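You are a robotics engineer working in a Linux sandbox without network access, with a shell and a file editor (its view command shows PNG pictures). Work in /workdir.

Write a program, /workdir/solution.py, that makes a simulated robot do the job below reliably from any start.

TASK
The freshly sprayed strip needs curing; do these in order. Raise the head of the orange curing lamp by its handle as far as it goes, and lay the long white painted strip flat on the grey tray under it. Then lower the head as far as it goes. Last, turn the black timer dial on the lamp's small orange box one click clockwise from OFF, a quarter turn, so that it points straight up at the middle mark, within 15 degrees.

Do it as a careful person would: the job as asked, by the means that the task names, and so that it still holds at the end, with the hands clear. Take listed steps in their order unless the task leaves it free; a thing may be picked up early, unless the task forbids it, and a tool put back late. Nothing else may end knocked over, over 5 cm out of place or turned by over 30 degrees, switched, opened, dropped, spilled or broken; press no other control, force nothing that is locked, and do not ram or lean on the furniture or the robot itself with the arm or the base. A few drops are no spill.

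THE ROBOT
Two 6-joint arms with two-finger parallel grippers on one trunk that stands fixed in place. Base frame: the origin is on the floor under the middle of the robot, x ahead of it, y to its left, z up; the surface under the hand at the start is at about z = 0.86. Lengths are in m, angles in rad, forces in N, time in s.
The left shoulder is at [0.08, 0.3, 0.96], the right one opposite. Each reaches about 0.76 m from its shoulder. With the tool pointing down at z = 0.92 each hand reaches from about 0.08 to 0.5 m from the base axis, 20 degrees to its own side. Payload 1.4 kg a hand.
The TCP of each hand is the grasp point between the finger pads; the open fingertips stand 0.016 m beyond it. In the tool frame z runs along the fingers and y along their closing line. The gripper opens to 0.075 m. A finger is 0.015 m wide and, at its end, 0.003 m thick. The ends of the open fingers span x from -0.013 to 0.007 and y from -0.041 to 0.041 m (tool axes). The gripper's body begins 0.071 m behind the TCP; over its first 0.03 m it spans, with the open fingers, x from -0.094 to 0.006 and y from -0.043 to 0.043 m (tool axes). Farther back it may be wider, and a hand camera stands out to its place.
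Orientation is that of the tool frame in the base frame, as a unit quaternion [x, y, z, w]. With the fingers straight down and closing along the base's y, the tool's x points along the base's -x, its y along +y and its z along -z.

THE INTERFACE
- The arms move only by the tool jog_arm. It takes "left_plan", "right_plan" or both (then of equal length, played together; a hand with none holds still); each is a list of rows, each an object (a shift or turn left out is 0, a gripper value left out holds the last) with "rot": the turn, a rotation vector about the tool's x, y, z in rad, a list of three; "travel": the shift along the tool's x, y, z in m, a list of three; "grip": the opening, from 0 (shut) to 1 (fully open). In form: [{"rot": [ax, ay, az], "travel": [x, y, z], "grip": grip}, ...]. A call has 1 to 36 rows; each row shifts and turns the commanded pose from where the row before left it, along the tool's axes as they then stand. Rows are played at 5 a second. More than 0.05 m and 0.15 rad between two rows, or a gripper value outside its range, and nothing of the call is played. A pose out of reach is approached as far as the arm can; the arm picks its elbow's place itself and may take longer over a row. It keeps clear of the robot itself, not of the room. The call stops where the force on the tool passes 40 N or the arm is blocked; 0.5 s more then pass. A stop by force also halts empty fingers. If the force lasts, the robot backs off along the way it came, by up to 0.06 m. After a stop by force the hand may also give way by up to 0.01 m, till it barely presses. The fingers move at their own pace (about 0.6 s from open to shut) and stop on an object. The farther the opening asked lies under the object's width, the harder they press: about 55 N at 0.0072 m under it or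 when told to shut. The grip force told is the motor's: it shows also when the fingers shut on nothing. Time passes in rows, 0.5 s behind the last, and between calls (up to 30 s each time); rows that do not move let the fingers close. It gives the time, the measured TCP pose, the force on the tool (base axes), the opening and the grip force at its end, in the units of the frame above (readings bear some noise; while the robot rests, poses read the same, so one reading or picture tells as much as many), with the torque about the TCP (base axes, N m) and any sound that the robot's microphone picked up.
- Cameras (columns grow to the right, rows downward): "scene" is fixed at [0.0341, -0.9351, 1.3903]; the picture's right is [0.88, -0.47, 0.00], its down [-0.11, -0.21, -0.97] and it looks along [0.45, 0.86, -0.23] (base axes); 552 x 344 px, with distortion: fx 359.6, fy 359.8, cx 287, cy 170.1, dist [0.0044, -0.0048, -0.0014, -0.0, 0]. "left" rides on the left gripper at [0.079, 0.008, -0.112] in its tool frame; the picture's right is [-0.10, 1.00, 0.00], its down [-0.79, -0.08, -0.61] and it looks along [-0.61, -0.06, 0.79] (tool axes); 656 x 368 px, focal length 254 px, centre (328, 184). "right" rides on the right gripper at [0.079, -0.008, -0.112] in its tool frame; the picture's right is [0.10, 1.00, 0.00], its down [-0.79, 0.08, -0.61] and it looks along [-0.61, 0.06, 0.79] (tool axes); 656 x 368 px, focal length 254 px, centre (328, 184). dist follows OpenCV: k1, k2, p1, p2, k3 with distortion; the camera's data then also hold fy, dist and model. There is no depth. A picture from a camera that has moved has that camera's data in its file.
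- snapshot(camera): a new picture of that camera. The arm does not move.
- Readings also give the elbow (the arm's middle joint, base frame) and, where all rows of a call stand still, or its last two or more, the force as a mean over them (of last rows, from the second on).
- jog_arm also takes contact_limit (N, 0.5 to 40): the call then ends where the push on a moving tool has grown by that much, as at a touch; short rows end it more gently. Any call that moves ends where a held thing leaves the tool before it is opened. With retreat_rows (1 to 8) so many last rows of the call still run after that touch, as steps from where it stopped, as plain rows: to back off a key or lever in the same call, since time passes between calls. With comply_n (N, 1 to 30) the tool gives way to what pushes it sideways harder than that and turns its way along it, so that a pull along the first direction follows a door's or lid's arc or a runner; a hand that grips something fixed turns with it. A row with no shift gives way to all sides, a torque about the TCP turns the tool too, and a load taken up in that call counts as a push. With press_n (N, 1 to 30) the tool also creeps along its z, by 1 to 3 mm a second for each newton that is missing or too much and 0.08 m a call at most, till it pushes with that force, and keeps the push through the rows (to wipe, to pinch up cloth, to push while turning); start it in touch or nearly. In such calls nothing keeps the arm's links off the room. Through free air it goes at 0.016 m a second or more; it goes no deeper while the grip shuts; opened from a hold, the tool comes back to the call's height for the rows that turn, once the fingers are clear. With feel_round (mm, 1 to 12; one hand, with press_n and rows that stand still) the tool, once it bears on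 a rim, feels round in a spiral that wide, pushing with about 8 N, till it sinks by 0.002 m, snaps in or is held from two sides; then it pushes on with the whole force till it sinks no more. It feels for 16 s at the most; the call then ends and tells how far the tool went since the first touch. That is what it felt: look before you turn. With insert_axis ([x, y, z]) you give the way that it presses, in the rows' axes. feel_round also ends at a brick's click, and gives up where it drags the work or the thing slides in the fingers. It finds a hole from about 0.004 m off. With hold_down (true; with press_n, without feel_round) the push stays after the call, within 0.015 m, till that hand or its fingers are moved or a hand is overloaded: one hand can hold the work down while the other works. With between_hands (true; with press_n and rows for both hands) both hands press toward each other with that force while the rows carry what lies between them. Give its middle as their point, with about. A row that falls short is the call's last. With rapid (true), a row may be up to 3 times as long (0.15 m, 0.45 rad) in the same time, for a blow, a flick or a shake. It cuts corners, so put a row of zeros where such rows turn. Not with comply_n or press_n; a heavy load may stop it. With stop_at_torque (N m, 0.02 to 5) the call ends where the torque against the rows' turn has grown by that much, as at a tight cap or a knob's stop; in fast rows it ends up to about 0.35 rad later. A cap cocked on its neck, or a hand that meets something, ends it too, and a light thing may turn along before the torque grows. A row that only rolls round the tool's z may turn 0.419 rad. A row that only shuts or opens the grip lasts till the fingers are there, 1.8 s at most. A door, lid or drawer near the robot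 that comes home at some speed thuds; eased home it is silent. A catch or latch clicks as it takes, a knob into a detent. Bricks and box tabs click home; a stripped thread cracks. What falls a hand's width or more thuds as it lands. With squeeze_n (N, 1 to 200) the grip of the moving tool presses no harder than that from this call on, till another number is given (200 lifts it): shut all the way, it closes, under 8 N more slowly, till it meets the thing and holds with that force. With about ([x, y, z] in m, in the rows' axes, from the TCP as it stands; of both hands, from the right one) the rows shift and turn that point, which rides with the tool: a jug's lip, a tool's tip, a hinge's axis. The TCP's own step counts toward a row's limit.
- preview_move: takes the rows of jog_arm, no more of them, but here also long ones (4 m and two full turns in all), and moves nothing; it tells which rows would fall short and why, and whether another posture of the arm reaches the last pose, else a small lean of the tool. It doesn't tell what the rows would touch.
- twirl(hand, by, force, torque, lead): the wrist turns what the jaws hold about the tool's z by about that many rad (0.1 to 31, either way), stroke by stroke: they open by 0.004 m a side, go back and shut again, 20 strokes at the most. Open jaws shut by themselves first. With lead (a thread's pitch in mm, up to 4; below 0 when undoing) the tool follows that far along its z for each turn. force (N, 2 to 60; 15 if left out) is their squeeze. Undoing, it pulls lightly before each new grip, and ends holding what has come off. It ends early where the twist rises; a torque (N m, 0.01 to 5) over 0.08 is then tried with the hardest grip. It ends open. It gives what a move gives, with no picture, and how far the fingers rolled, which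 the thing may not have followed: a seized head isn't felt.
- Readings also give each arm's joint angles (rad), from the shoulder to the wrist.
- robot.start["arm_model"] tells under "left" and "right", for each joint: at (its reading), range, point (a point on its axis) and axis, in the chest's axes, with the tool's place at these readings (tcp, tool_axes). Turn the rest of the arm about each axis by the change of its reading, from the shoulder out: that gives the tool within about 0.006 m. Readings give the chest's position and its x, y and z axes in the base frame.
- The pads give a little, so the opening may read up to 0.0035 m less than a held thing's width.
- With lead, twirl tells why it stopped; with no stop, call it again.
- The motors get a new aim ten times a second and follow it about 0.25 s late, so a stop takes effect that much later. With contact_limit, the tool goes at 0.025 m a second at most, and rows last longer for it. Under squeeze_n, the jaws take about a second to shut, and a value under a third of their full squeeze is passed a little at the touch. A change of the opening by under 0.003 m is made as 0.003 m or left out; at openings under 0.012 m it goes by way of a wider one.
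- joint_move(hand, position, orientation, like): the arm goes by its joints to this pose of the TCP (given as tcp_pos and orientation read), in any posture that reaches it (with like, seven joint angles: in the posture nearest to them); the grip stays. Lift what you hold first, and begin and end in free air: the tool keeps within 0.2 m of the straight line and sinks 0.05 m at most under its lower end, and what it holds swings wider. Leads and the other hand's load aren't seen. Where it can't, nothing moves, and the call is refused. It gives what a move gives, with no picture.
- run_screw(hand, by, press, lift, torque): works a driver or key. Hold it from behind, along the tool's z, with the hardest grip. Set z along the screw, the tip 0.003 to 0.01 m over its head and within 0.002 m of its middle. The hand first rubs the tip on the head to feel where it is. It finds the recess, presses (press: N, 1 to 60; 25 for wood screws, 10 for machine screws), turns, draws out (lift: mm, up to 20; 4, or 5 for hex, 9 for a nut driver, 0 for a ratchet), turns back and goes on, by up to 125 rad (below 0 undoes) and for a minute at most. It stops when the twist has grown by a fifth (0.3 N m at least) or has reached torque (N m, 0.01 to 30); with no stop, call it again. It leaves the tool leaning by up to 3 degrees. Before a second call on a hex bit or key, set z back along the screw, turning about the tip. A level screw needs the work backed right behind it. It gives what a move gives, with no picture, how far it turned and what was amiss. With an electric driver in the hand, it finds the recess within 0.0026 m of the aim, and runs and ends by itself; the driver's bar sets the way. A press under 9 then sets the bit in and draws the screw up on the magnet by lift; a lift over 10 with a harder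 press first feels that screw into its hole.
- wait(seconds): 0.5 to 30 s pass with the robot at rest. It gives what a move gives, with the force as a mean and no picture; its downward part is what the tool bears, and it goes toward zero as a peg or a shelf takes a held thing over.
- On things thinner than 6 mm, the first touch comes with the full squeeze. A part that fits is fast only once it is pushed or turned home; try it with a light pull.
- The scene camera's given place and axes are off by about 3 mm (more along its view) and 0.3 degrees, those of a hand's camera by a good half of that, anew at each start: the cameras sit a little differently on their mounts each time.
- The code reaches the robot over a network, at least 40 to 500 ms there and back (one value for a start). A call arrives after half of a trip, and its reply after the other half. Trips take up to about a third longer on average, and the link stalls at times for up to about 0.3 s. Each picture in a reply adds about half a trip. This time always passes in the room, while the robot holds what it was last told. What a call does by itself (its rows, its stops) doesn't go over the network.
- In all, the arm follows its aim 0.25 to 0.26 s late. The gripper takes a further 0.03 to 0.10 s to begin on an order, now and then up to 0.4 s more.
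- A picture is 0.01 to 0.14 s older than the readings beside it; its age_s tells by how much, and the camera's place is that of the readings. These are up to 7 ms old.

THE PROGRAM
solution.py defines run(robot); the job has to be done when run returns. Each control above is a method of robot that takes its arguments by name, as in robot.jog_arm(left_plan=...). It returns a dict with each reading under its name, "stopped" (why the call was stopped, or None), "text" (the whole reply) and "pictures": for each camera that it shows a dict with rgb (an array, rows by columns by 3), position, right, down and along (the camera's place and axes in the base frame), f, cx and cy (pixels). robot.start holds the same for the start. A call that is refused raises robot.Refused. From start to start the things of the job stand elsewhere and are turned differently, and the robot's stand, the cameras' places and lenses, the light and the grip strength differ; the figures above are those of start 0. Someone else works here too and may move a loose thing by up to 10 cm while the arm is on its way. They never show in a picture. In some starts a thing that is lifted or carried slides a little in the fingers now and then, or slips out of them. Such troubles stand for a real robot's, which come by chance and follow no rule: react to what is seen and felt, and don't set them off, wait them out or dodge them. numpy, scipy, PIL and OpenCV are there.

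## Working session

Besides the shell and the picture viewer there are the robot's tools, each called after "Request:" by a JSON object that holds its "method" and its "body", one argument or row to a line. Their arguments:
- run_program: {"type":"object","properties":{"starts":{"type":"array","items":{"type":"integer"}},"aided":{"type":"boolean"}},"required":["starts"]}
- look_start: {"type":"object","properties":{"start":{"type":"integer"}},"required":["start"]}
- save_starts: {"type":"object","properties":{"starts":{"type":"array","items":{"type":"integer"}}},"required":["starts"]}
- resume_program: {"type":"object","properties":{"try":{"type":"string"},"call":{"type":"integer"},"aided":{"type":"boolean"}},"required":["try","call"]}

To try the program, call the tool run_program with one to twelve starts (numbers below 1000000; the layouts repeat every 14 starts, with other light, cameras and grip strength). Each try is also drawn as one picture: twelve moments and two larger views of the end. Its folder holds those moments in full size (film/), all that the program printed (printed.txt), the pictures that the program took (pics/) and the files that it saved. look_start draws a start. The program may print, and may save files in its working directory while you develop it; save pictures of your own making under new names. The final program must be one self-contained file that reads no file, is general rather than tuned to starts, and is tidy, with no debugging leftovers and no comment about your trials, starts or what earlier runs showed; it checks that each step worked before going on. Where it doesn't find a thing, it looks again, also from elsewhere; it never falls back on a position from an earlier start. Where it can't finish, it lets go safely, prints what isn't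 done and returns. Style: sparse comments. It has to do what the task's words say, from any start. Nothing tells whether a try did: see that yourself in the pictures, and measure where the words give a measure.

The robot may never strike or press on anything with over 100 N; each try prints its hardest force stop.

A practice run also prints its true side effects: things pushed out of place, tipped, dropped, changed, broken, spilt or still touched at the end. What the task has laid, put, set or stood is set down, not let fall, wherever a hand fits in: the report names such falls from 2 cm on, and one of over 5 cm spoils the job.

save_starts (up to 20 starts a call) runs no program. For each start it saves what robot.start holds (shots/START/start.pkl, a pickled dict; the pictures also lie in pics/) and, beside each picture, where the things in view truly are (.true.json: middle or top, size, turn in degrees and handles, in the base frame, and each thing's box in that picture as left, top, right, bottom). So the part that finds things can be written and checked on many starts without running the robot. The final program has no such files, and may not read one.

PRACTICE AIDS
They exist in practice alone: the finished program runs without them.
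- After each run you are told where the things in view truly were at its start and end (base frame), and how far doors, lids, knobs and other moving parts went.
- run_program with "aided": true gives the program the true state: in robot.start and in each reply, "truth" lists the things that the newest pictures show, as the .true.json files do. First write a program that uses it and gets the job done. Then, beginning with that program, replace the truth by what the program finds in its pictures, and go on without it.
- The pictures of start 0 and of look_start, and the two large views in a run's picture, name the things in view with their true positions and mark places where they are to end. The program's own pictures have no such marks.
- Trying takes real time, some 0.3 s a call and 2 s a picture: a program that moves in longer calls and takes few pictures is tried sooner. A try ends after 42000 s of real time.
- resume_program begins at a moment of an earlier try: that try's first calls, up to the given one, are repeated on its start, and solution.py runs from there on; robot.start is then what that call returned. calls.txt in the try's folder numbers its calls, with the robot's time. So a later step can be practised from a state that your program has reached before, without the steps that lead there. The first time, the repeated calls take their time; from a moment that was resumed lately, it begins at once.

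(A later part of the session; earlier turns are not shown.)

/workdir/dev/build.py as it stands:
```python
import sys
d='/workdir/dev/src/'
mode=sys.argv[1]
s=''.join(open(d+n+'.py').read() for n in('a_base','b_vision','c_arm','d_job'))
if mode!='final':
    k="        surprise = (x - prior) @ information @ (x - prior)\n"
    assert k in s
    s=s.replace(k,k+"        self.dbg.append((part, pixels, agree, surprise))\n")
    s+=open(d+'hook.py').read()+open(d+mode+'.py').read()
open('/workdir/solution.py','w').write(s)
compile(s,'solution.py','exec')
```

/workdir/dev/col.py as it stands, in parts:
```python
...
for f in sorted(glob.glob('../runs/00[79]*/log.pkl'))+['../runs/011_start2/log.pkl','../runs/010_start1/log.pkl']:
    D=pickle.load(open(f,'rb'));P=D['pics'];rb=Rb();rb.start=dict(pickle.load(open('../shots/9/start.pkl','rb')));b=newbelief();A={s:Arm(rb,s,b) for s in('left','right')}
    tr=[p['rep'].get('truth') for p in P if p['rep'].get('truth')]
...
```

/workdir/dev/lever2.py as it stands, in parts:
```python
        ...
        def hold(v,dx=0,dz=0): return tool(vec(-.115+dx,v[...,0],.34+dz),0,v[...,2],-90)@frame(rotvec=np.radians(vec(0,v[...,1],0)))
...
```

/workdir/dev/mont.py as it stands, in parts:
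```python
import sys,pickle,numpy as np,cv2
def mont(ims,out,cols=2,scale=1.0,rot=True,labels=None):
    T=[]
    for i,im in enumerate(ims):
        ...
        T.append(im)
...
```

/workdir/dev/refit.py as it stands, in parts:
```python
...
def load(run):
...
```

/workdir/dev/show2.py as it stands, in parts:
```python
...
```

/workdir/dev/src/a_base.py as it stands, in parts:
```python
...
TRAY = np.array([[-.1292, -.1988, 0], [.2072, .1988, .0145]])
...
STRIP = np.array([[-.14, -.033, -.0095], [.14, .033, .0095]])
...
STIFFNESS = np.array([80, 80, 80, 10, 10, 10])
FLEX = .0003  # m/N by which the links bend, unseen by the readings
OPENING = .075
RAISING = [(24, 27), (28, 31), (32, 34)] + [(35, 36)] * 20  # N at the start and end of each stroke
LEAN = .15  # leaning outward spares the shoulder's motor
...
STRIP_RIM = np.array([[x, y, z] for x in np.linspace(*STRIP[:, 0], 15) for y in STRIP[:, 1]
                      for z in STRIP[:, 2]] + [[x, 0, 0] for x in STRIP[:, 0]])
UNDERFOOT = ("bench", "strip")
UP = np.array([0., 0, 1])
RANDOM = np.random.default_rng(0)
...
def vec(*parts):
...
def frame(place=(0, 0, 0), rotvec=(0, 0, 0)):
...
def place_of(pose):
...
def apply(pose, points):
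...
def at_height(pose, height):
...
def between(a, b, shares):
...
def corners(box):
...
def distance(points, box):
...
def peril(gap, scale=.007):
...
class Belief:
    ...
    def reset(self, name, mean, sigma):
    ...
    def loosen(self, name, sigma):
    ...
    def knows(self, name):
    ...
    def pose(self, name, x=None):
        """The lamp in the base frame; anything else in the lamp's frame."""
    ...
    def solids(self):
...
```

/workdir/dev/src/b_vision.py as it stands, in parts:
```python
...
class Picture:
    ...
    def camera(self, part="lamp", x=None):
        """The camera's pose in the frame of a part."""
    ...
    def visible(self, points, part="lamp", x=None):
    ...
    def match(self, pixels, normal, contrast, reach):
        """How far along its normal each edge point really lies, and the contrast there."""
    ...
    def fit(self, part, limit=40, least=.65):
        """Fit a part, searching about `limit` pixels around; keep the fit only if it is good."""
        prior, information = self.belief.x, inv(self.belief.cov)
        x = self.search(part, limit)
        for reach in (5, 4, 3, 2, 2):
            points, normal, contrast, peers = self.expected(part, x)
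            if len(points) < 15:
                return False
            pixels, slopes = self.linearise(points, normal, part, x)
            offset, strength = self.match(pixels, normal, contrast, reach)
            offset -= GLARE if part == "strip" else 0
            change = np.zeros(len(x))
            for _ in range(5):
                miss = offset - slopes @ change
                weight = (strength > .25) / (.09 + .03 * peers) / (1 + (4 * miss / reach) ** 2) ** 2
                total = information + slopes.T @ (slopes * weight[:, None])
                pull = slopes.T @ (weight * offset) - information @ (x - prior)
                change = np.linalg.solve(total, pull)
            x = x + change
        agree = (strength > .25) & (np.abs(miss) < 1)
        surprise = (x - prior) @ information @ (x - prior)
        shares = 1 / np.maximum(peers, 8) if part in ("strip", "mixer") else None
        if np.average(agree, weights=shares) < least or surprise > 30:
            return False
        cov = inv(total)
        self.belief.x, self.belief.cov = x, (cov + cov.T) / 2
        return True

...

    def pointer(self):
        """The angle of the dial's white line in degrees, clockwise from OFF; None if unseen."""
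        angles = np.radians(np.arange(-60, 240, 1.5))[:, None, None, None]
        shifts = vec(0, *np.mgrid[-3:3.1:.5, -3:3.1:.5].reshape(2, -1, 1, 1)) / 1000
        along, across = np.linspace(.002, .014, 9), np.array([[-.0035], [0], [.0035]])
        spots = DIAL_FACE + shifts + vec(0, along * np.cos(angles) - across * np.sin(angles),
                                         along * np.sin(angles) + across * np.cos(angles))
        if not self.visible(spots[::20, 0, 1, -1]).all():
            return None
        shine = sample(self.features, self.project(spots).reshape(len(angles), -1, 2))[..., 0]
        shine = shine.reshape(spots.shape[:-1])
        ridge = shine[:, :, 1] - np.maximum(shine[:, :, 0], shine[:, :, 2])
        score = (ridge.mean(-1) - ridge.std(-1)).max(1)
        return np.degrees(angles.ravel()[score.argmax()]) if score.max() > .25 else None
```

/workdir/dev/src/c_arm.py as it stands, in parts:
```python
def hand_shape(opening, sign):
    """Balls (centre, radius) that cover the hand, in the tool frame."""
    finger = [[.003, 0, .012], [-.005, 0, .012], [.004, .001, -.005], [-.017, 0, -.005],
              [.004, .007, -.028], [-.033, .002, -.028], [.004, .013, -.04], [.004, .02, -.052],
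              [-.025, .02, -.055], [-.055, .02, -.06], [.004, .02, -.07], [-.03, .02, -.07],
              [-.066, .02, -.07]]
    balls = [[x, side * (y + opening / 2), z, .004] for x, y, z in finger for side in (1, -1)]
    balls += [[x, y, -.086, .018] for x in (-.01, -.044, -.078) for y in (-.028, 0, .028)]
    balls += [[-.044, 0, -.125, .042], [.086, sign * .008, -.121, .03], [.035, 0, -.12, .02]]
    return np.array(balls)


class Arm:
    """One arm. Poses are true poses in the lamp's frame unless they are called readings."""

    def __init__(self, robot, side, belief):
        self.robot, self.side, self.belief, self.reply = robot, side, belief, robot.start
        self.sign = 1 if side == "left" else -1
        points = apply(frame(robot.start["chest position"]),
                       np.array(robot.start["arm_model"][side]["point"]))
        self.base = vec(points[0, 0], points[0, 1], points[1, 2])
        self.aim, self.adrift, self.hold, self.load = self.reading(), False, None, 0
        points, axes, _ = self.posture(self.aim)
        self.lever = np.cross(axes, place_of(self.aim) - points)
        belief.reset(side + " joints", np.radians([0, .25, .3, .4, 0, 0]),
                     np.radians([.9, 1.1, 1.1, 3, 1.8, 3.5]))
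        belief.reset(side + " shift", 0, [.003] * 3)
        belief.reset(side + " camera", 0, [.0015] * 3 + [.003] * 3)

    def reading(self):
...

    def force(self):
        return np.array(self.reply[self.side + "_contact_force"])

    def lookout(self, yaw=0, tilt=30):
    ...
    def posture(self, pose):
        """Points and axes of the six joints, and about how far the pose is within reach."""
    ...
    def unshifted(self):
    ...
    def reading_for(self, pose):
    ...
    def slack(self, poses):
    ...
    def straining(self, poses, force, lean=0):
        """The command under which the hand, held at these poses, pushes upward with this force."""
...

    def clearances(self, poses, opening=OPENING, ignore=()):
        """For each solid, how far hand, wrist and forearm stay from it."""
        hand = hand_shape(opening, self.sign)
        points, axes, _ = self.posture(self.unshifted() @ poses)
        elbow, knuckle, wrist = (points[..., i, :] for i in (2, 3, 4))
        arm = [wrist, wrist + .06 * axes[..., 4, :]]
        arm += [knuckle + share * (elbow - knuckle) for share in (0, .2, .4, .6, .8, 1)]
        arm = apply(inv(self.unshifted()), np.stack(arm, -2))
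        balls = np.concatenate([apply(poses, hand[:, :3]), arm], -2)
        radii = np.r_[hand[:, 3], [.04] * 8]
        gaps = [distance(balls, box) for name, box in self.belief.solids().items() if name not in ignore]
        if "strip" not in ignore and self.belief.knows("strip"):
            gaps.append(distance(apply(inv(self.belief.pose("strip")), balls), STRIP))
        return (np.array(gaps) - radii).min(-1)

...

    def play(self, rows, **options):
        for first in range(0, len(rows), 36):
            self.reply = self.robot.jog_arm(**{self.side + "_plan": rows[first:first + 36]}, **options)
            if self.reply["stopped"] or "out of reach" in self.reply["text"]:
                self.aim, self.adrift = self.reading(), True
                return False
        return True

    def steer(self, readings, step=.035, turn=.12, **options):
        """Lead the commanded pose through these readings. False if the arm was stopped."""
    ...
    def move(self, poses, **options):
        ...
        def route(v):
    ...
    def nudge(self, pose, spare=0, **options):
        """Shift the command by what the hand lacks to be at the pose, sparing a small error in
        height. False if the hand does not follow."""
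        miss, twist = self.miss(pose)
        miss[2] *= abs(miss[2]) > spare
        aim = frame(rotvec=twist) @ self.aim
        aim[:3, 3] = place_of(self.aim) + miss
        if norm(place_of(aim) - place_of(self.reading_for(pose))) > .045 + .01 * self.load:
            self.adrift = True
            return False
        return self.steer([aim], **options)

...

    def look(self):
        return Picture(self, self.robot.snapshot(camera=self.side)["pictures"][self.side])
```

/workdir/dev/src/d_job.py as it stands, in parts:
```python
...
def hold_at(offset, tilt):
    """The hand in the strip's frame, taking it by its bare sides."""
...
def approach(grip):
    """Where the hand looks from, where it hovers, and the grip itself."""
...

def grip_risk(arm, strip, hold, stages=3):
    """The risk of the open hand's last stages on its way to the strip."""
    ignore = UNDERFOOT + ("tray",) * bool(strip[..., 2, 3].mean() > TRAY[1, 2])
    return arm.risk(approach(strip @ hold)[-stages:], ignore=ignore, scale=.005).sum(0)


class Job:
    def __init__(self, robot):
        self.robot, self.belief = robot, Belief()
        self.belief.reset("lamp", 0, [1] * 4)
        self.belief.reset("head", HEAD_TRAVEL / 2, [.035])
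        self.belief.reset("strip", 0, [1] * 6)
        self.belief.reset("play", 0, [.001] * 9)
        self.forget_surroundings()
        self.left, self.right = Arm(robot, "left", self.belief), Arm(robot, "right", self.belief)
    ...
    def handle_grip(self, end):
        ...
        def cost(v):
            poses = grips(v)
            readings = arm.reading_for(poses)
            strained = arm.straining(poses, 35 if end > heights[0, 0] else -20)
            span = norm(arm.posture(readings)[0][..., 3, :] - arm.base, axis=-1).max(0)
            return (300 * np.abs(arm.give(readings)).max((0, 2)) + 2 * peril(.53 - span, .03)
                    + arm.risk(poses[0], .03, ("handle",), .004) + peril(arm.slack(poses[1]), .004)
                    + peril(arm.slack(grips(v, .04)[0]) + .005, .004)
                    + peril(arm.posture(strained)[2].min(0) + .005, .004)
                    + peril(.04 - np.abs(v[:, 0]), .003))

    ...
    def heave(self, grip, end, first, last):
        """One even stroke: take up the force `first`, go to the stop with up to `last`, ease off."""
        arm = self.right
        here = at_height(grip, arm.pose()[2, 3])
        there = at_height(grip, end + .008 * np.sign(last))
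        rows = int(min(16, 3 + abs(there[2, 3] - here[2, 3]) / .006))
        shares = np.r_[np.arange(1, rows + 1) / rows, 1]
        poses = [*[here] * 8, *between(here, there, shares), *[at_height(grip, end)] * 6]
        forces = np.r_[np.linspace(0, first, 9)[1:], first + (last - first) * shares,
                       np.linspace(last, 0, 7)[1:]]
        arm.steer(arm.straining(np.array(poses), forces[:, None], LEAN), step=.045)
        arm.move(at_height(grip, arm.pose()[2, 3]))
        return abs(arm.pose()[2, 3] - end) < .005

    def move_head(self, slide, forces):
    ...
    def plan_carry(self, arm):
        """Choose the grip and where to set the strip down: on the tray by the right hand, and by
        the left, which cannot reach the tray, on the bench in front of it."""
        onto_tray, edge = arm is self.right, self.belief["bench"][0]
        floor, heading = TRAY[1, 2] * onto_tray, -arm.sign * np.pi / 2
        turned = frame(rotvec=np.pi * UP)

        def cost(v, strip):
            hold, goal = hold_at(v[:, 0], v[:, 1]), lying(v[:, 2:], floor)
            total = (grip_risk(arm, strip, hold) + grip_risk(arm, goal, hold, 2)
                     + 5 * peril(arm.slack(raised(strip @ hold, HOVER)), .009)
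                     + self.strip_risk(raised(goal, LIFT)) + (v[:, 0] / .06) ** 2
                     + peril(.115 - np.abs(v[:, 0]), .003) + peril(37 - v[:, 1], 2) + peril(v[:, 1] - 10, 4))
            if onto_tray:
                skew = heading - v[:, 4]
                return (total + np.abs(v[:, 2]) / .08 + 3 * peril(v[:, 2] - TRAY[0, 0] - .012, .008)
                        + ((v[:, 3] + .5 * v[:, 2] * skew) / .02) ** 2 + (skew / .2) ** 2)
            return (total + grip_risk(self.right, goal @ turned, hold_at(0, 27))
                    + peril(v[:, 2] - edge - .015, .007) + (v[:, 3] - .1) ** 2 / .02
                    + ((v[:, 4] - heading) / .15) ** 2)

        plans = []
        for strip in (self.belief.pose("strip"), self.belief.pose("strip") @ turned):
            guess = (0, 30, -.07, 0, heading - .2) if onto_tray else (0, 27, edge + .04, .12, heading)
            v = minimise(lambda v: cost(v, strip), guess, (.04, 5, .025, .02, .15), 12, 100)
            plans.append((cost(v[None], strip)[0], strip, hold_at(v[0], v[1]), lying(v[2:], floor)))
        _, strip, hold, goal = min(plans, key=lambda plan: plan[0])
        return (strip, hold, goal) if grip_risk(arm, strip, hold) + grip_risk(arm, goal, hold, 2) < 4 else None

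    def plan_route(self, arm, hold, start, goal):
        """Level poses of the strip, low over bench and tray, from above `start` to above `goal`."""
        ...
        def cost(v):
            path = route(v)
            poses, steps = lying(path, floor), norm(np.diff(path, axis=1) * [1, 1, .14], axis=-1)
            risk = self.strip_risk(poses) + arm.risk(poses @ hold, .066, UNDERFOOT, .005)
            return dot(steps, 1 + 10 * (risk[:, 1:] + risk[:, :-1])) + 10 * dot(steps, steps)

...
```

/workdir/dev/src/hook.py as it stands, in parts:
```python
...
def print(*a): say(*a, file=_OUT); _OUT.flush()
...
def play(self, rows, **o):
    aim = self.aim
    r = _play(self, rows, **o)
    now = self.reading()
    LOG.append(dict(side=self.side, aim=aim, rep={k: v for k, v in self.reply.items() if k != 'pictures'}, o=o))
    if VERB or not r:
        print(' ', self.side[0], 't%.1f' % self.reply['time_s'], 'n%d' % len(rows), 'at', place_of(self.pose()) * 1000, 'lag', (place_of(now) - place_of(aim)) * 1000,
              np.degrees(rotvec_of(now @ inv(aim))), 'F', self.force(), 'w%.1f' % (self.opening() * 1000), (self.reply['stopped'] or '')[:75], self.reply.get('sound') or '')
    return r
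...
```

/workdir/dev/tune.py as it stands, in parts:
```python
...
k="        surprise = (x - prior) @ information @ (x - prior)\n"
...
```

View /workdir/start0/pics/000_scene.png

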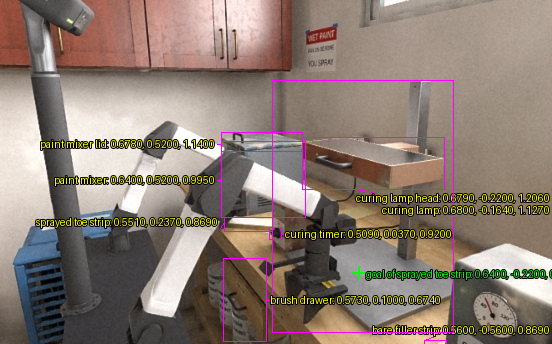

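```bash
cd /workdir/dev; cp -r src src_014; python3 build.py final; grep -v '^  [lr] t' ../runs/014_start7/dev.txt | cut -c1-150 | head -120; ls ../runs/014_start7
```

```text
    pic 0 fingers OK q1.00 n54 s1 [ 0.6 -0.4 -1.4] []
    pic 1 fingers OK q1.00 n54 s4 [ 2.2 -0.8 -0.9] []
    pic 2 lamp FAIL q0.25 n159 s11 [ 597.1 -644.3  860. ] [45.]
    pic 3 lamp FAIL q0.25 n237 s6 [744.1 775.3 860. ] [-33.9]
    pic 4 lamp FAIL q0.11 n161 s1 [ 618.2 -685.3  860. ] [33.7]
    pic 5 lamp OK q0.88 n276 s3 [ 688.5 -158.7  860.8] [1.3]
    pic 5 bench OK q1.00 n75 s0 [-240.2] []
>> move_head
    pic 6 lamp OK q0.89 n112 s1 [ 691.8 -166.   863.5] [0.3]
    pic 6 head OK q0.93 n68 s1 [54.8] []
    pic 7 lamp OK q0.94 n79 s3 [ 692.6 -167.9  863.9] [0.]
    pic 7 head OK q0.87 n30 s6 [54.9] []
>> heave
    pic 8 lamp OK q0.91 n76 s0 [ 689.5 -166.9  862.8] [0.2]
    pic 8 head OK q0.95 n40 s3 [1.1] []
>> find_strip
    pic 9 lamp OK q0.93 n165 s4 [ 689.4 -168.5  862.6] [-0.1]
    pic 9 mixer OK q0.93 n45 s0 [-175.3  589.3] []
    pic 9 strip OK q1.00 n73 s10 [-45.2 469.9   9.4] [-6.1 -0.   0. ]
>> plan_carry
   hold [-34.1   0.   12.1] tilt 33 goal [-210.9  109.5    9.5] [  0.    0.  -89.7]
>> carry_strip
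>> take_strip
    pic 10 lamp OK q0.74 n46 s3 [ 689.8 -170.6  860.8] [-0.4]
    pic 10 strip FAIL q0.81 n63 s1 [-45.6 470.6   9.4] [-6.1 -0.   0.1]
    pic 11 lamp OK q0.76 n46 s0 [ 689.8 -170.7  860.7] [-0.4]
    pic 11 strip FAIL q0.78 n63 s0 [-45.7 470.6   9.4] [-6.1 -0.   0.1]
   TAKE FAILED
>> find_strip
    pic 12 lamp OK q0.91 n167 s0 [ 689.8 -170.7  860.8] [-0.4]
    pic 12 mixer OK q0.96 n46 s1 [-176.4  590.7] []
    pic 12 strip OK q1.00 n72 s10 [-45.9 470.4   9.4] [-6.1 -0.   0.1]
>> plan_carry
   hold [-32.8   0.   12.1] tilt 33 goal [-210.4  108.3    9.5] [  0.    0.  -89.7]
>> carry_strip
>> take_strip
    pic 13 lamp OK q0.77 n43 s0 [ 689.7 -170.7  860.8] [-0.4]
    pic 13 strip FAIL q0.66 n64 s0 [-46.  470.4   9.4] [-6.2 -0.   0.1]
    pic 14 lamp OK q0.77 n43 s0 [ 689.7 -170.6  860.8] [-0.4]
    pic 14 strip OK q0.83 n64 s0 [-41.9 471.6   9.6] [-6.1 -0.   0.1]
    pic 14 mixer OK q0.96 n23 s5 [-176.3  591.9] []
    pic 15 lamp FAIL None [ 689.3 -170.2  860.7] [-0.3]
    pic 15 strip OK q0.95 n64 s7 [-45.6 470.1  10.2] [-6.1 -0.   0.1]
    pic 15 mixer OK q0.90 n21 s0 [-176.3  591.7] []
    pic 16 lamp FAIL None [ 689.3 -170.2  860.8] [-0.3]
    pic 16 strip OK q0.97 n64 s1 [-45.3 470.   10.3] [-6.1 -0.   0.1]
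    pic 16 mixer OK q0.91 n22 s0 [-176.3  591.6] []
>> plan_route
>> set_down
>> find_strip
    pic 17 lamp OK q0.92 n257 s3 [ 689.2 -170.3  861. ] [-0.3]
    pic 17 strip OK q1.00 n82 s1 [-208.3  113.     9.2] [-89.3  -0.1  -0.1]
>> plan_carry
   hold [-61.   0.  12.] tilt 35 goal [-105.8   18.5   24. ] [ 0.   0.  70.6]
>> carry_strip
>> take_strip
    pic 18 lamp OK q0.83 n60 s3 [ 689.1 -170.   861.1] [-0.3]
    pic 18 strip OK q1.00 n70 s1 [-208.3  113.6    9. ] [-89.1  -0.1  -0. ]
    pic 19 lamp OK q0.80 n56 s1 [ 689.2 -170.1  861. ] [-0.3]
    pic 19 strip OK q1.00 n70 s1 [-208.   113.9    8.9] [-89.1  -0.1   0.1]
>> plan_route
>> set_down
>> find_strip
    pic 20 lamp OK q0.95 n191 s1 [ 689.2 -170.   861. ] [-0.3]
    pic 20 strip OK q1.00 n72 s1 [-107.2   16.6   23.8] [70.3  0.1  0.1]
>> push_strip
    pic 21 lamp OK q0.89 n178 s9 [ 689.8 -169.6  860.9] [-0.2]
    pic 21 strip FAIL q0.53 n77 s21 [-107.2   16.5   23.8] [70.3  0.1  0.1]
    pic 22 lamp OK q0.88 n178 s3 [ 690.  -169.5  860.8] [-0.2]
    pic 22 strip FAIL q0.58 n76 s22 [-107.2   16.5   23.8] [70.3  0.1  0.1]
>> find_strip
    pic 23 lamp OK q0.96 n195 s3 [ 690.  -169.6  860.8] [-0.2]
    pic 23 strip OK q1.00 n64 s1 [-54.9 -55.8  23.8] [72.5  0.2  0.1]
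>> plan_carry
>> plan_carry
>> push_strip
    pic 24 lamp OK q0.91 n154 s7 [ 690.2 -169.6  860.9] [-0.2]
    pic 24 strip OK q1.00 n73 s0 [-56.  -55.5  23.8] [72.4  0.2  0. ]
>> find_strip
    pic 25 lamp OK q0.91 n258 s3 [ 690.2 -169.6  860.9] [-0.2]
    pic 25 strip OK q1.00 n56 s0 [ -0.3 -64.5  24. ] [87.7  0.1  0. ]
>> plan_carry
>> plan_carry
>> find_strip
    pic 26 lamp OK q0.92 n259 s2 [ 690.2 -169.6  860.9] [-0.2]
    pic 26 strip OK q1.00 n57 s0 [ -0.5 -65.1  24. ] [87.6  0.1  0. ]
Stopped: the strip does not lie on the tray under the head. Not done: lay the strip on the tray, lower the lamp head, set the timer.
calls.txt
dev.txt
film
film.png
log.pkl
pics
printed.txt
solution.py
```

View /workdir/runs/014_start7/film.png

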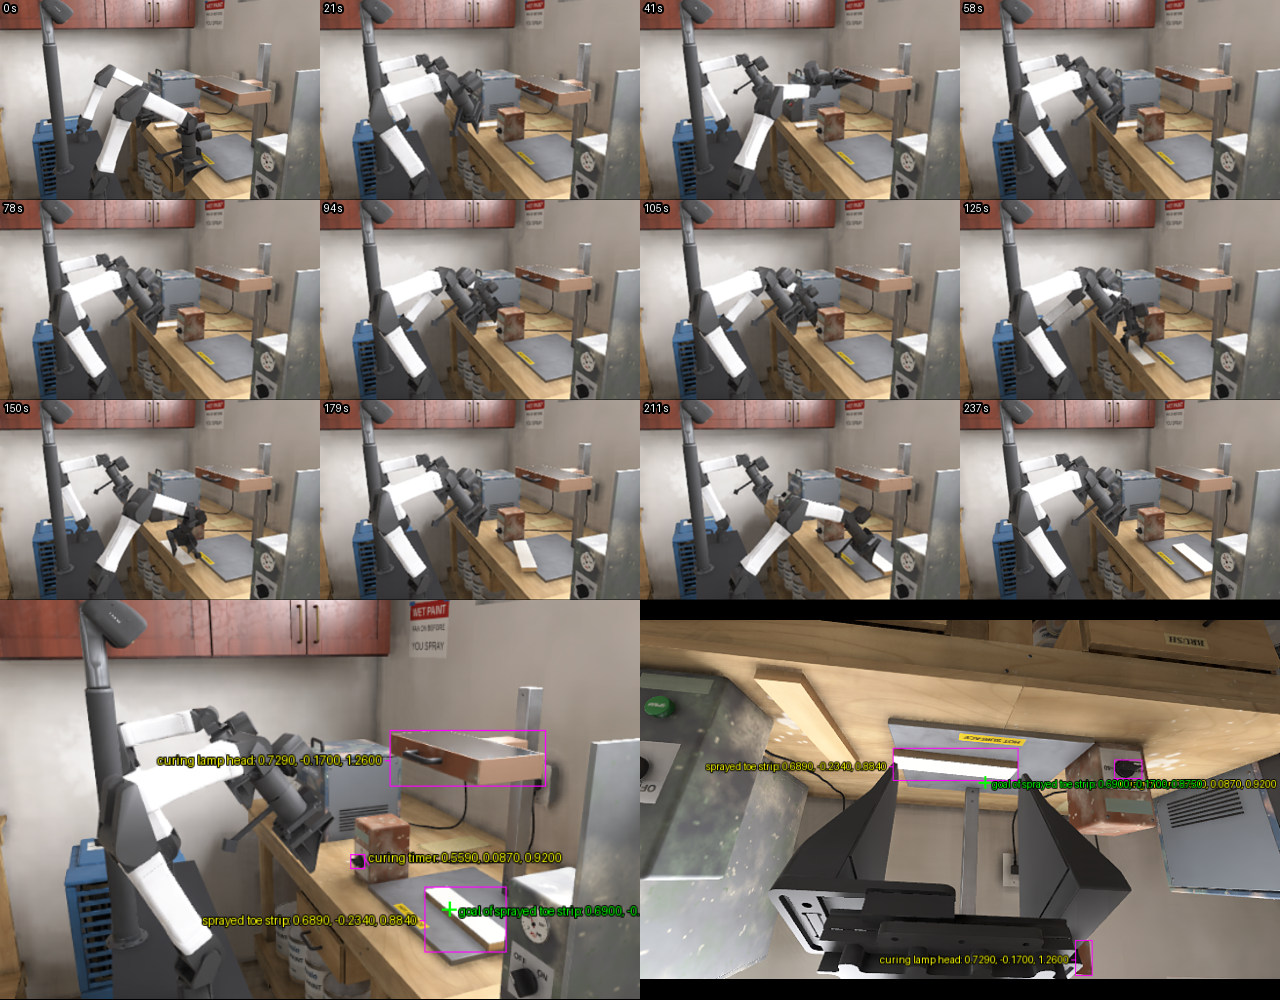

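```bash
cd /workdir/dev; python3 show2.py 014 7:10 7:13 7:14 7:20 7:23 7:25; cat ../shots/7/*.true.json | head -c 3000; ls ../shots/7 ../shots/7/pics 2>/dev/null
```

```text
../shots/7:
pics
start.pkl

../shots/7/pics:
000_left.json
000_left.png
000_left.true.json
000_right.json
000_right.png
000_right.true.json
000_scene.json
000_scene.png
000_scene.true.jsoncat: '../shots/7/*.true.json': No such file or directory
```

View /workdir/m.png

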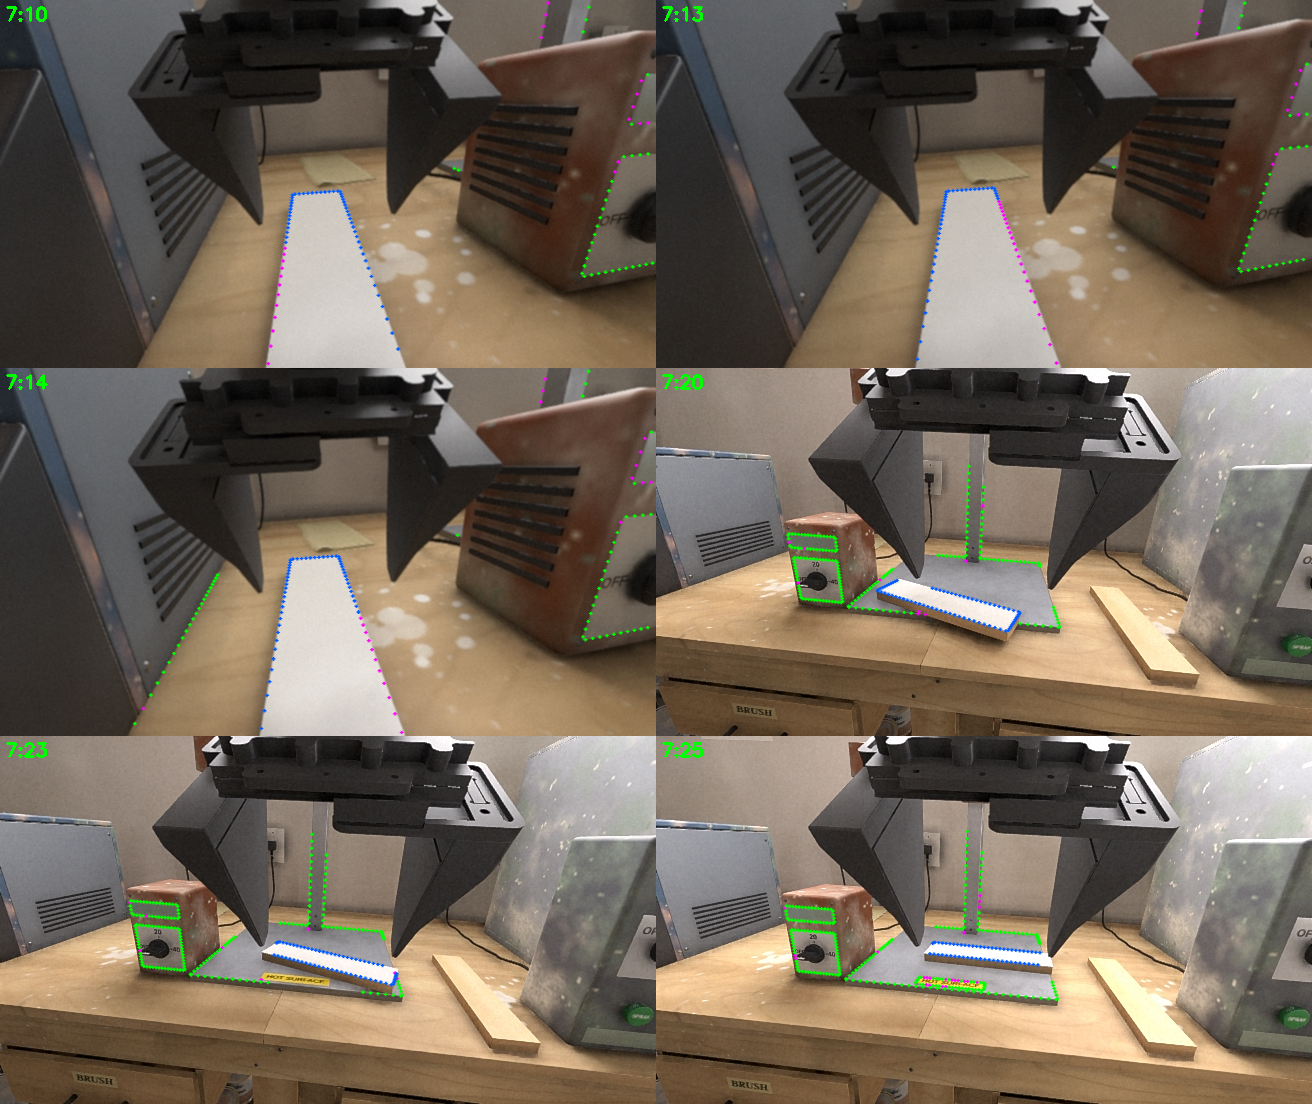

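```bash
cd /workdir/dev; cat tune.py | head -50; python3 - <<'E'
import re,glob,numpy as np
for f in sorted(glob.glob('/workdir/runs/014_start*/dev.txt')):
    ph=None;D={}
    for l in open(f):
        if l.startswith('>>'): ph=l.split()[1]
        m=re.match(r'  ([lr]) t\S+ n(\d+) at \[(.*?)\] lag \[(.*?)\]',l)
        if m and ph in('take_strip','push_strip','plan_route','read_dial','move_head'):
            v=np.array(m[4].split(),float);D.setdefault(ph,[]).append((np.hypot(*v[:2]),v[2]))
    print(f.split('/')[3],'  '.join('%s h%.0f z%.0f..%.0f'%(k[:6],np.array(v)[:,0].max(),np.array(v)[:,1].min(),np.array(v)[:,1].max()) for k,v in D.items()))
E
```

```text
import os;os.environ['OMP_NUM_THREADS']='1';os.environ['OPENBLAS_NUM_THREADS']='1'
import pickle,sys,time,glob,numpy as np,cv2
cv2.setNumThreads(1)
src=''.join(open(f'/workdir/dev/src/{n}.py').read() for n in('a_base','b_vision','c_arm','d_job'))
k="        surprise = (x - prior) @ information @ (x - prior)\n"
src=src.replace(k,k+"        self.last=(agree.mean(),surprise,surprise+(2*np.log1p((miss/.5)**2)*.25/(.09+.03*peers)*(strength>.25)).sum()+np.linalg.slogdet(total)[1]-np.linalg.slogdet(information)[1])\n").replace('surprise > 30','surprise > 80')
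exec(src)
class Rb: pass
def replay(args):
    run,play,walk=args
    P=pickle.load(open(run+'/log.pkl','rb'))['pics'];rb=Rb();rb.start=P[0]['rep'];j=Job(rb);b=j.belief;out={};last={}
    for i,d in enumerate(P):
        arm=getattr(j,d['side']);arm.reply=d['rep'];q=np.delete(d['rep'][d['side']+'_joint angles'],2)
        if d['side'] in last: b.loosen(d['side']+' joints',np.array(walk)*np.sqrt(np.abs(q-last[d['side']]).sum())/1000)
        last[d['side']]=q
        pic=Picture(arm,d['pic']);b.reset('play',0,np.array(play)/1000)
        parts=[p[0] for p in d['dbg']]
        if i<2: pic.fit('fingers');continue
        if not b.knows('lamp'): pic.find_lamp(.86);continue
        nxt=P[min(i+1,len(P)-1)];sl=nxt['slots']
        if 'strip' in parts: b.reset('strip',nxt['x'][sl['strip']]*[1,1,1,1,0,0],(.012,.012,.0005,.08,.005,.003))
        if 'head' in parts: b.reset('head',nxt['x'][sl['head']],[.012])
        for part in ('lamp','head','strip'):
            if part in parts:
                pic.last=None;ok=pic.fit(part,20,.7)
                if ok: out[run,i,part]=pic.last
    return out
if __name__=='__main__':
    from multiprocessing import Pool
    runs=[r for r in sorted(glob.glob('/workdir/runs/014*')) if not r.endswith('12')]
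    base=[2.4,.8,.5,.5,1,1,.3,.3,.3]
    V=eval(sys.argv[1]);res=[]
    with Pool(4) as p:
        for play,walk in V:
            o={};[o.update(r) for r in p.map(replay,[(r,play,walk) for r in runs])];res.append(o)
    common=set.intersection(*[set(o) for o in res])
    for v,o in zip(V,res):
        a=np.array([o[k] for k in common]);print(v,len(o),len(common),'q %.3f'%a[:,0].mean(),'surprise mean %.1f p95 %.1f max %.1f'%(a[:,1].mean(),np.percentile(a[:,1],95),a[:,1].max()),'nll %.0f'%a[:,2].sum())
014_start0 move_h h5 z-7..5  take_s h5 z-9..9  plan_r h46 z-21..-2  push_s h12 z-6..4  read_d h7 z-3..4
014_start1 move_h h6 z-5..2  take_s h5 z-0..6  plan_r h12 z-17..-2  push_s h7 z-2..5  read_d h6 z-9..1
014_start10 move_h h5 z-4..2  take_s h3 z-2..8  plan_r h8 z-16..-1  push_s h9 z-4..5  read_d h4 z-5..4
014_start11 move_h h3 z-2..6  take_s h23 z-14..9  plan_r h13 z-21..-2  push_s h11 z-9..4  read_d h5 z-10..2
014_start12 move_h h5 z-2..3  take_s h54 z-26..59
014_start2 move_h h6 z-5..5  take_s h8 z-14..8  plan_r h15 z-32..-1  push_s h7 z-7..5  read_d h8 z-8..3
014_start3 move_h h5 z-3..3  take_s h10 z-26..7  plan_r h10 z-17..-2  read_d h3 z-4..3
014_start4 move_h h4 z-4..5  take_s h8 z-3..6  plan_r h12 z-26..0  push_s h11 z-5..12  read_d h4 z-3..5
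014_start5 move_h h6 z-4..4  take_s h6 z-2..8  plan_r h11 z-21..-2  push_s h8 z-14..6  read_d h6 z-6..4
014_start6 move_h h5 z-5..4  take_s h6 z-2..9  plan_r h13 z-24..-2  push_s h8 z-6..4  read_d h5 z-4..2
014_start7 move_h h5 z-2..3  take_s h6 z-12..7  plan_r h14 z-32..-4  push_s h6 z-9..6
014_start8 move_h h7 z-1..5  take_s h5 z-11..8  plan_r h9 z-19..-4  push_s h7 z-4..8  read_d h7 z-7..4
```

```bash
cd /workdir/dev; cat > ed.py <<'E'
def sub(f,a,b,n=1):
    p='/workdir/dev/src/'+f+'.py';s=open(p).read()
    assert s.count(a)==n,(f,a,s.count(a))
    open(p,'w').write(s.replace(a,b))
def cut(f,a,b,new):
    p='/workdir/dev/src/'+f+'.py';s=open(p).read()
    assert s.count(a)==1,(f,a,s.count(a))
    i=s.index(a);j=s.index(b,i+1)
    open(p,'w').write(s[:i]+new+s[j:])
E
python3 - <<'E'
from ed import *
sub('a_base','FLEX = .0003  # m/N by which the links bend, unseen by the readings\n','')
sub('a_base','UNDERFOOT = ("bench", "strip")\n','')
# hand shape
cut('c_arm','def hand_shape','class Arm','''def hand_shape(opening, sign):
    """Balls (centre, radius) that cover the hand, in the tool frame."""
    back = np.linspace(.012, -.072, 8)
    back = vec(.004, np.interp(-back, (0, .028, .052), (0, .007, .02)), back, .004)
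    front = np.array([-.005, -.011, -.018, -.027, -.037, -.048, -.06, -.073, -.086, -.098])
    front = vec(front, np.interp(-front, (.03, .098), (0, .02)),
                np.interp(-front, (.005, .033, .06, .098), (.012, -.028, -.05, -.064)), .004)
    root = vec(np.linspace(-.092, -.002, 7), .014, -.064, .01)
    finger = np.vstack([back, front, root]) + [0, opening / 2, 0, 0]
    body = [[x, y, -.086, .018] for x in (-.01, -.044, -.078) for y in (-.028, 0, .028)]
    wrist_and_camera = [[-.044, 0, -.125, .042], [.086, sign * .008, -.121, .03], [.035, 0, -.12, .02]]
    return np.vstack([finger, finger * [1, -1, 1, 1], body, wrist_and_camera])


''')
sub('c_arm','''        self.aim, self.adrift, self.hold, self.load = self.reading(), False, None, 0
''','''        self.aim, self.adrift, self.hold, self.load = self.reading(), False, None, 0
        self.margin, self.looked_from = 0, self.joints()
''')
sub('c_arm','''    def force(self):
        return np.array(self.reply[self.side + "_contact_force"])
''','''    def joints(self):
        return np.array(self.reply[self.side + "_joint angles"])
''')
sub('hook',"self.force()","np.array(self.reply[self.side+'_contact_force'])")
cut('c_arm','    def clearances','    def play','''    def clearances(self, poses, opening=OPENING, near=(), strip=None):
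        """For each solid, how far hand, wrist and forearm stay from it. The fingertips do not
        count toward those named in `near`."""
        hand = hand_shape(opening, self.sign)
        points, axes, _ = self.posture(self.unshifted() @ poses)
        elbow, knuckle, wrist = (points[..., i, :] for i in (2, 3, 4))
        arm = [wrist, wrist + .06 * axes[..., 4, :]]
        arm += [knuckle + share * (elbow - knuckle) for share in (0, .2, .4, .6, .8, 1)]
        arm = apply(inv(self.unshifted()), np.stack(arm, -2))
        balls = np.concatenate([apply(poses, hand[:, :3]), arm], -2)
        radii, tips = np.r_[hand[:, 3], [.04] * 8], np.r_[hand[:, 2] > -.03, [False] * 8]
        gaps = {name: distance(balls, box) for name, box in self.belief.solids().items()}
        if self.belief.knows("strip"):
            strip = self.belief.pose("strip") if strip is None else strip
            gaps["strip"] = distance(apply(inv(strip), balls), STRIP)
        gaps = [(gap - radii + tips * (name in near)).min(-1) for name, gap in gaps.items()]
        return np.array(gaps) - self.margin

    def risk(self, poses, opening=OPENING, near=(), strip=None, scale=.005):
        return (peril(self.clearances(poses, opening, near, strip), scale).sum(0)
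                + peril(self.slack(poses), .004))

''')
sub('c_arm','''        if norm(place_of(aim) - place_of(self.reading_for(pose))) > .045 + .01 * self.load:
            self.adrift = True
            return False
''','''        lead = place_of(aim) - place_of(self.reading_for(pose))
        if norm(lead[:2]) > .018 + .004 * self.load or not -.016 < lead[2] < .03 + .01 * self.load:
            self.move(self.pose())
            return False
''')
sub('c_arm','''        height. False if the hand does not follow."""''','''        height. If the hand does not follow, ease off and return False."""''')
sub('c_arm','''    def look(self):
''','''    def look(self):
        moved, self.looked_from = np.abs(self.joints() - self.looked_from).sum(), self.joints()
        self.belief.loosen(self.side + " joints", [.001 * np.sqrt(moved)] * 6)
''')
# vision
sub('b_vision','''        prior, information = self.belief.x, inv(self.belief.cov)
''','''        prior, information = self.belief.x, inv(self.belief.cov)
        faintest = .15 if part == "strip" else .25
''')
sub('b_vision','weight = (strength > .25) /','weight = (strength > faintest) /')
sub('b_vision','''        agree = (strength > .25) & (np.abs(miss) < 1)
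''','''        depth = apply(inv(self.camera(part, x)), points)[:, 2]
        agree = (strength > faintest) & (np.abs(miss) < .8 + .0005 * self.focal / depth)
''')
sub('b_vision','surprise > 30','surprise > 45')
sub('b_vision','''    def pointer(self):''','''    def shows_both_ends(self):
        ends = vec(STRIP[:, :1], np.linspace(-.025, .025, 6), STRIP[1, 2]).reshape(-1, 3)
        return self.visible(ends, "strip").reshape(2, -1).sum(1).min() >= 3

    def pointer(self):''')
# job
cut('d_job','def grip_risk','class Job','''def underfoot(strip):
    """What the fingertips have to come near when they work on the strip."""
    return ("strip", "tray" if strip[..., 2, 3].mean() > TRAY[1, 2] else "bench")


def grip_risk(arm, strip, hold, stages=3):
    """The risk at each of the open hand's last stages on its way to the strip."""
    return arm.risk(approach(strip @ hold)[-stages:], OPENING, underfoot(strip) + ("bench",), strip)


''')
sub('d_job','arm.risk(poses[0], .03, ("handle",), .004)','arm.risk(poses[0], .03, ("handle",), scale=.004)')
sub('d_job','''        arm.steer(arm.straining(np.array(poses), forces[:, None], LEAN), step=.045)
        arm.move(at_height(grip, arm.pose()[2, 3]))
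        return abs(arm.pose()[2, 3] - end) < .005
''','''        whole = arm.steer(arm.straining(np.array(poses), forces[:, None], LEAN), step=.045)
        arm.move(at_height(grip, arm.pose()[2, 3]))
        height = arm.pose()[2, 3]
        return abs(height - end) < .005 and (whole or abs(height - here[2, 3]) < .001)
''')
sub('d_job','''            total = (grip_risk(arm, strip, hold) + grip_risk(arm, goal, hold, 2)
''','''            total = (grip_risk(arm, strip, hold).sum(0) + grip_risk(arm, goal, hold, 2).sum(0)
''')
sub('d_job','peril(37 - v[:, 1], 2) + peril(v[:, 1] - 10, 4))','.5 * peril(40 - v[:, 1], 4) + peril(v[:, 1] - 10, 4))')
sub('d_job','grip_risk(self.right, goal @ turned, hold_at(0, 27))','grip_risk(self.right, goal @ turned, hold_at(0, 27)).sum(0)')
sub('d_job','''        return (strip, hold, goal) if grip_risk(arm, strip, hold) + grip_risk(arm, goal, hold, 2) < 4 else None
''','''        if max(*grip_risk(arm, strip, hold), *grip_risk(arm, goal, hold, 2)) < 1:
            return strip, hold, goal
''')
sub('d_job','arm.risk(poses @ hold, .066, UNDERFOOT, .005)','arm.risk(poses @ hold, .066, ("strip", "bench"), poses)')
E
cat > plan1.py <<'E'
import os;os.environ['OMP_NUM_THREADS']='1';os.environ['OPENBLAS_NUM_THREADS']='1'
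import pickle,sys,time,numpy as np,cv2
exec(''.join(open(f'/workdir/dev/src/{n}.py').read() for n in('a_base','b_vision','c_arm','d_job')).replace("hold, 2)) < 1:","hold, 2)) < 1000:"))
np.set_printoptions(precision=0,suppress=True,linewidth=170)
class Rb: pass
rb=Rb();rb.start=pickle.load(open('../shots/9/start.pkl','rb'))
def mk(X,Y,s,floor=0):
    j=Job(rb);b=j.belief;b.reset('mixer',(-.177,.59),[.001]*2);b.reset('bench',-.24,[.001]);b.reset('lamp',(X,Y,.86,0),[.001]*4);b.reset('head',0,[.001])
    b.reset('strip',(s[0],s[1],floor+.0095,np.radians(s[2]),0,0),[.001]*6);return j
def xyz(p): return np.r_[place_of(p)[:2]*1000,np.degrees(np.arctan2(p[1,0],p[0,0]))]
def check(j,arm):
    t=time.time();strip,hold,goal=j.plan_carry(arm);t1=time.time();route=j.plan_route(arm,hold,strip,goal);t2=time.time()
    fine=between(route[:-1],route[1:],np.arange(4)/4).reshape(-1,4,4);H=fine@hold
    sol=j.belief.solids();names=list(sol)+['strip'];sol.pop('bench');rim=apply(fine,STRIP_RIM);U=('bench',)+underfoot(strip)
    c=arm.clearances(approach(strip@hold),.075,U,strip).min(1);r=arm.clearances(H,.066,('bench','strip'),fine).min(1)
    print(arm.side[0],xyz(strip),'off %.0f tilt %.0f'%(hold[0,3]*1000,np.degrees(np.arccos(-hold[2,2]))),'goal',xyz(goal),'risk %.2f %.2f'%(grip_risk(arm,strip,hold).max(),grip_risk(arm,goal,hold,2).max()),'clr %.0f %s slack %.0f'%(c.min()*1000,names[c.argmin()],arm.slack(strip@hold)*1000),
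      'route: %.0f %s slack %.0f strip %.0f edge %.0f'%(r.min()*1000,names[r.argmin()],arm.slack(H).min()*1000,min(distance(rim,b).min() for b in sol.values())*1000,(fine[:,0,3].min()+.24)*1000),'%.0fs'%(t2-t))
    return goal
S=[(.64,-.22,-.089,.457,-40),(.59,-.22,-.105,.46,3),(.69,-.17,-.09,.427,-10),(.64,-.17,-.108,.473,33),(.69,-.22,-.138,.46,15),(.64,-.22,-.022,.454,17),(.69,-.22,-.047,.471,-6),(.59,-.17,-.09,.444,35),(.69,-.22,-.003,.435,13),(.69,-.22,-.06,.374,6),(.69,-.22,.06,.44,13),(.69,-.22,.09,.44,13),(.69,-.17,-.2,.46,15),(.69,-.17,-.215,.3,-90),(.69,-.22,0,.37,-6),(.64,-.22,-.06,.54,5)]
if __name__=='__main__':
  for X,Y,*s in S:
    print(X,Y,end=' ');j=mk(X,Y,s);g=check(j,j.left);v=xyz(g)
    if len(sys.argv)>1 and s[0] in(-.089,-.105,-.09,-.138): j=mk(X,Y,(v[0]/1000,v[1]/1000,v[2]));print('          ',end=' ');check(j,j.right)
E
time python3 plan1.py r
```

```text
0.64 -0.22 l [-89. 457. -40.] off 7 tilt 30 goal [-206.  137.  -89.] risk 0.05 0.03 clr 15 console slack 72 route: 14 dial slack 24 strip 10 edge 25 3s
           r [-206.  137.   91.] off -6 tilt 32 goal [-91.   3.  87.] risk 0.01 0.11 clr 30 strip slack 111 route: 17 tray slack 17 strip 12 edge 34 3s
0.59 -0.22 l [-105.  460.    3.] off -6 tilt 26 goal [-202.  105.  -90.] risk 0.00 0.02 clr 33 strip slack 141 route: 13 dial slack 34 strip 15 edge 25 3s
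           r [-202.  105.   90.] off -5 tilt 30 goal [-48.   1.  89.] risk 0.00 0.06 clr 32 tray slack 120 route: 17 tray slack 21 strip 12 edge 38 3s
0.69 -0.17 l [-90. 427. -10.] off -12 tilt 32 goal [-206.  124.  -89.] risk 0.00 0.03 clr 29 strip slack 70 route: 14 dial slack 23 strip 8 edge 27 3s
           r [-206.  124.   91.] off -31 tilt 39 goal [-102.   11.   78.] risk 0.01 0.27 clr 24 strip slack 75 route: 17 tray slack 12 strip 12 edge 34 3s
0.64 -0.17 l [-108.  473.   33.] off -7 tilt 27 goal [-203.  105.  -90.] risk 0.00 0.02 clr 33 strip slack 94 route: 13 dial slack 33 strip 13 edge 25 3s
0.69 -0.22 l [-138.  460.   15.] off -16 tilt 34 goal [-209.  147.  -89.] risk 0.01 0.06 clr 26 strip slack 115 route: 13 dial slack 20 strip 16 edge 27 3s
           r [-209.  147.   91.] off -27 tilt 39 goal [-103.   14.   76.] risk 0.01 0.30 clr 22 strip slack 80 route: 17 tray slack 12 strip 12 edge 31 3s
0.64 -0.22 l [-22. 454.  17.] off -17 tilt 34 goal [-203.  107.  -89.] risk 0.00 0.02 clr 28 strip slack 50 route: 14 dial slack 31 strip 16 edge 27 3s
0.69 -0.22 l [-47. 471.  -6.] off -23 tilt 36 goal [-208.  135.  -89.] risk 0.01 0.05 clr 26 strip slack 53 route: 13 dial slack 21 strip 11 edge 27 3s
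0.59 -0.17 l [-90. 444.  35.] off -3 tilt 25 goal [-200.   87.  -90.] risk 0.00 0.02 clr 33 strip slack 109 route: 15 dial slack 48 strip 14 edge 25 3s
           r [-200.   87.   90.] off -7 tilt 31 goal [-48.   0.  89.] risk 0.00 0.06 clr 29 tray slack 126 route: 17 tray slack 21 strip 12 edge 40 3s
0.69 -0.22 l [ -3. 435.  13.] off -48 tilt 40 goal [-206.   99.  -89.] risk 0.01 0.04 clr 28 strip slack 36 route: 13 dial slack 26 strip 12 edge 26 3s
0.69 -0.22 l [-60. 374.   6.] off -113 tilt 40 goal [-207.   53.  -89.] risk 0.21 0.08 clr 8 timer slack 132 route: 9 timer slack 38 strip 2 edge 23 3s
0.69 -0.22 l [ 60. 440.  13.] off -104 tilt 40 goal [-207.   60.  -89.] risk 0.01 0.06 clr 27 timer slack 27 route: 11 dial slack 24 strip 10 edge 26 3s
0.69 -0.22 l [ 90. 440.  13.] off -112 tilt 44 goal [-209.   50.  -89.] risk 0.04 0.10 clr 17 bench slack 23 route: 11 dial slack 20 strip 11 edge 25 3s
0.69 -0.17 l [-200.  460.   15.] off -11 tilt 32 goal [-206.  126.  -89.] risk 0.00 0.03 clr 30 strip slack 166 route: 14 dial slack 23 strip 12 edge 26 3s
0.69 -0.17 l [-215.  300.  -90.] off -15 tilt 33 goal [-206.  121.  -89.] risk 0.02 0.03 clr 20 timer slack 87 route: 17 dial slack 22 strip 24 edge 25 3s
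0.69 -0.22 l [  0. 370.  -6.] off -78 tilt 38 goal [-206.   82.  -89.] risk 0.81 0.06 clr 1 timer slack 55 route: 6 timer slack 30 strip 2 edge 24 3s
0.64 -0.22 l [-60. 540.   5.] off -117 tilt 40 goal [-211.  142.  -87.] risk 2.28 0.11 clr -2 console slack 171 route: 5 console slack 78 strip 5 edge 26 3s
real	1m5.847s
user	0m56.320s
sys	0m9.152s
```

```bash
cd /workdir/dev; cat > plan3.py <<'E'
from plan1 import *
def draw(j,route,hold,im,o):
    def P(p): return (np.c_[o+380-p[:,1]*550,160-p[:,0]*550]).round().astype(np.int32)
    for n,b in j.belief.solids().items():
        if n in('head','handle'): continue
        c=corners(b)[[0,2,6,4]].copy();c[:,1]=np.clip(c[:,1],-.15,.68);cv2.polylines(im,[P(c)],True,(0,0,0),1)
    for k,r in enumerate(route):
        cv2.polylines(im,[P(apply(r,corners(STRIP)[[0,2,6,4]]))],True,(255-k*12,80,k*12),1);cv2.circle(im,tuple(P(place_of(r@hold)[None])[0].tolist()),2,(0,150,0),-1)
im=np.full((380,1440,3),255,np.uint8)
for k,(X,Y,*s) in enumerate([(.69,-.22,-.06,.374,6),(.69,-.22,0,.37,-6),(.69,-.17,-.09,.427,-10)]):
    j=mk(X,Y,s);arm=j.left;strip,hold,goal=j.plan_carry(arm);route=j.plan_route(arm,hold,strip,goal)
    sol=j.belief.solids();sol.pop('bench');rim=apply(route,STRIP_RIM);d=np.array([distance(rim,b).min(-1) for b in sol.values()])
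    print(d.min(0)*1000,[list(sol)[i][:3] for i in d.argmin(0)]);print((route[:,0,3]+.24)*1000)
    draw(j,route,hold,im,480*k)
cv2.imwrite('/workdir/m.png',im)
E
python3 plan3.py
```

```text
[23. 43. 43. 39. 40. 42. 20. 21. 17. 14. 20. 16. 21. 26. 29. 30. 32. 35. 38. 41. 43.] ['tim', 'tim', 'tim', 'tim', 'tim', 'tim', 'tim', 'tim', 'tim', 'tim', 'dia', 'dia', 'dia', 'dia', 'dia', 'tra', 'tra', 'tra', 'tra', 'tra', 'tra']
[180. 153. 126.  99.  73.  46.  41.  36.  32.  27.  22.  24.  26.  28.  31.  33.  32.  31.  30.  29.  28.]
[25. 37. 37. 30. 39. 49. 26. 24. 16. 14. 19. 19. 24. 28. 27. 26. 29. 32. 35. 35. 35.] ['tim', 'tim', 'tim', 'tim', 'tim', 'tim', 'tim', 'tim', 'tim', 'tim', 'dia', 'dia', 'dia', 'tra', 'tra', 'tra', 'tra', 'tra', 'tra', 'dia', 'dia']
[240. 204. 167. 131.  95.  59.  52.  45.  38.  31.  25.  26.  27.  28.  30.  31.  32.  32.  33.  33.  34.]
[65. 54. 46. 42. 40. 40. 26. 24. 18. 18. 25. 17. 22. 27. 31. 32. 34. 36. 36. 34. 30.] ['tim', 'tim', 'tim', 'tim', 'tim', 'tim', 'tim', 'tim', 'tim', 'tim', 'dia', 'dia', 'dia', 'dia', 'tra', 'tra', 'tra', 'tra', 'dia', 'dia', 'dia']
[150. 131. 112.  93.  74.  55.  50.  44.  39.  34.  28.  28.  27.  27.  26.  26.  27.  29.  31.  32.  34.]
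```

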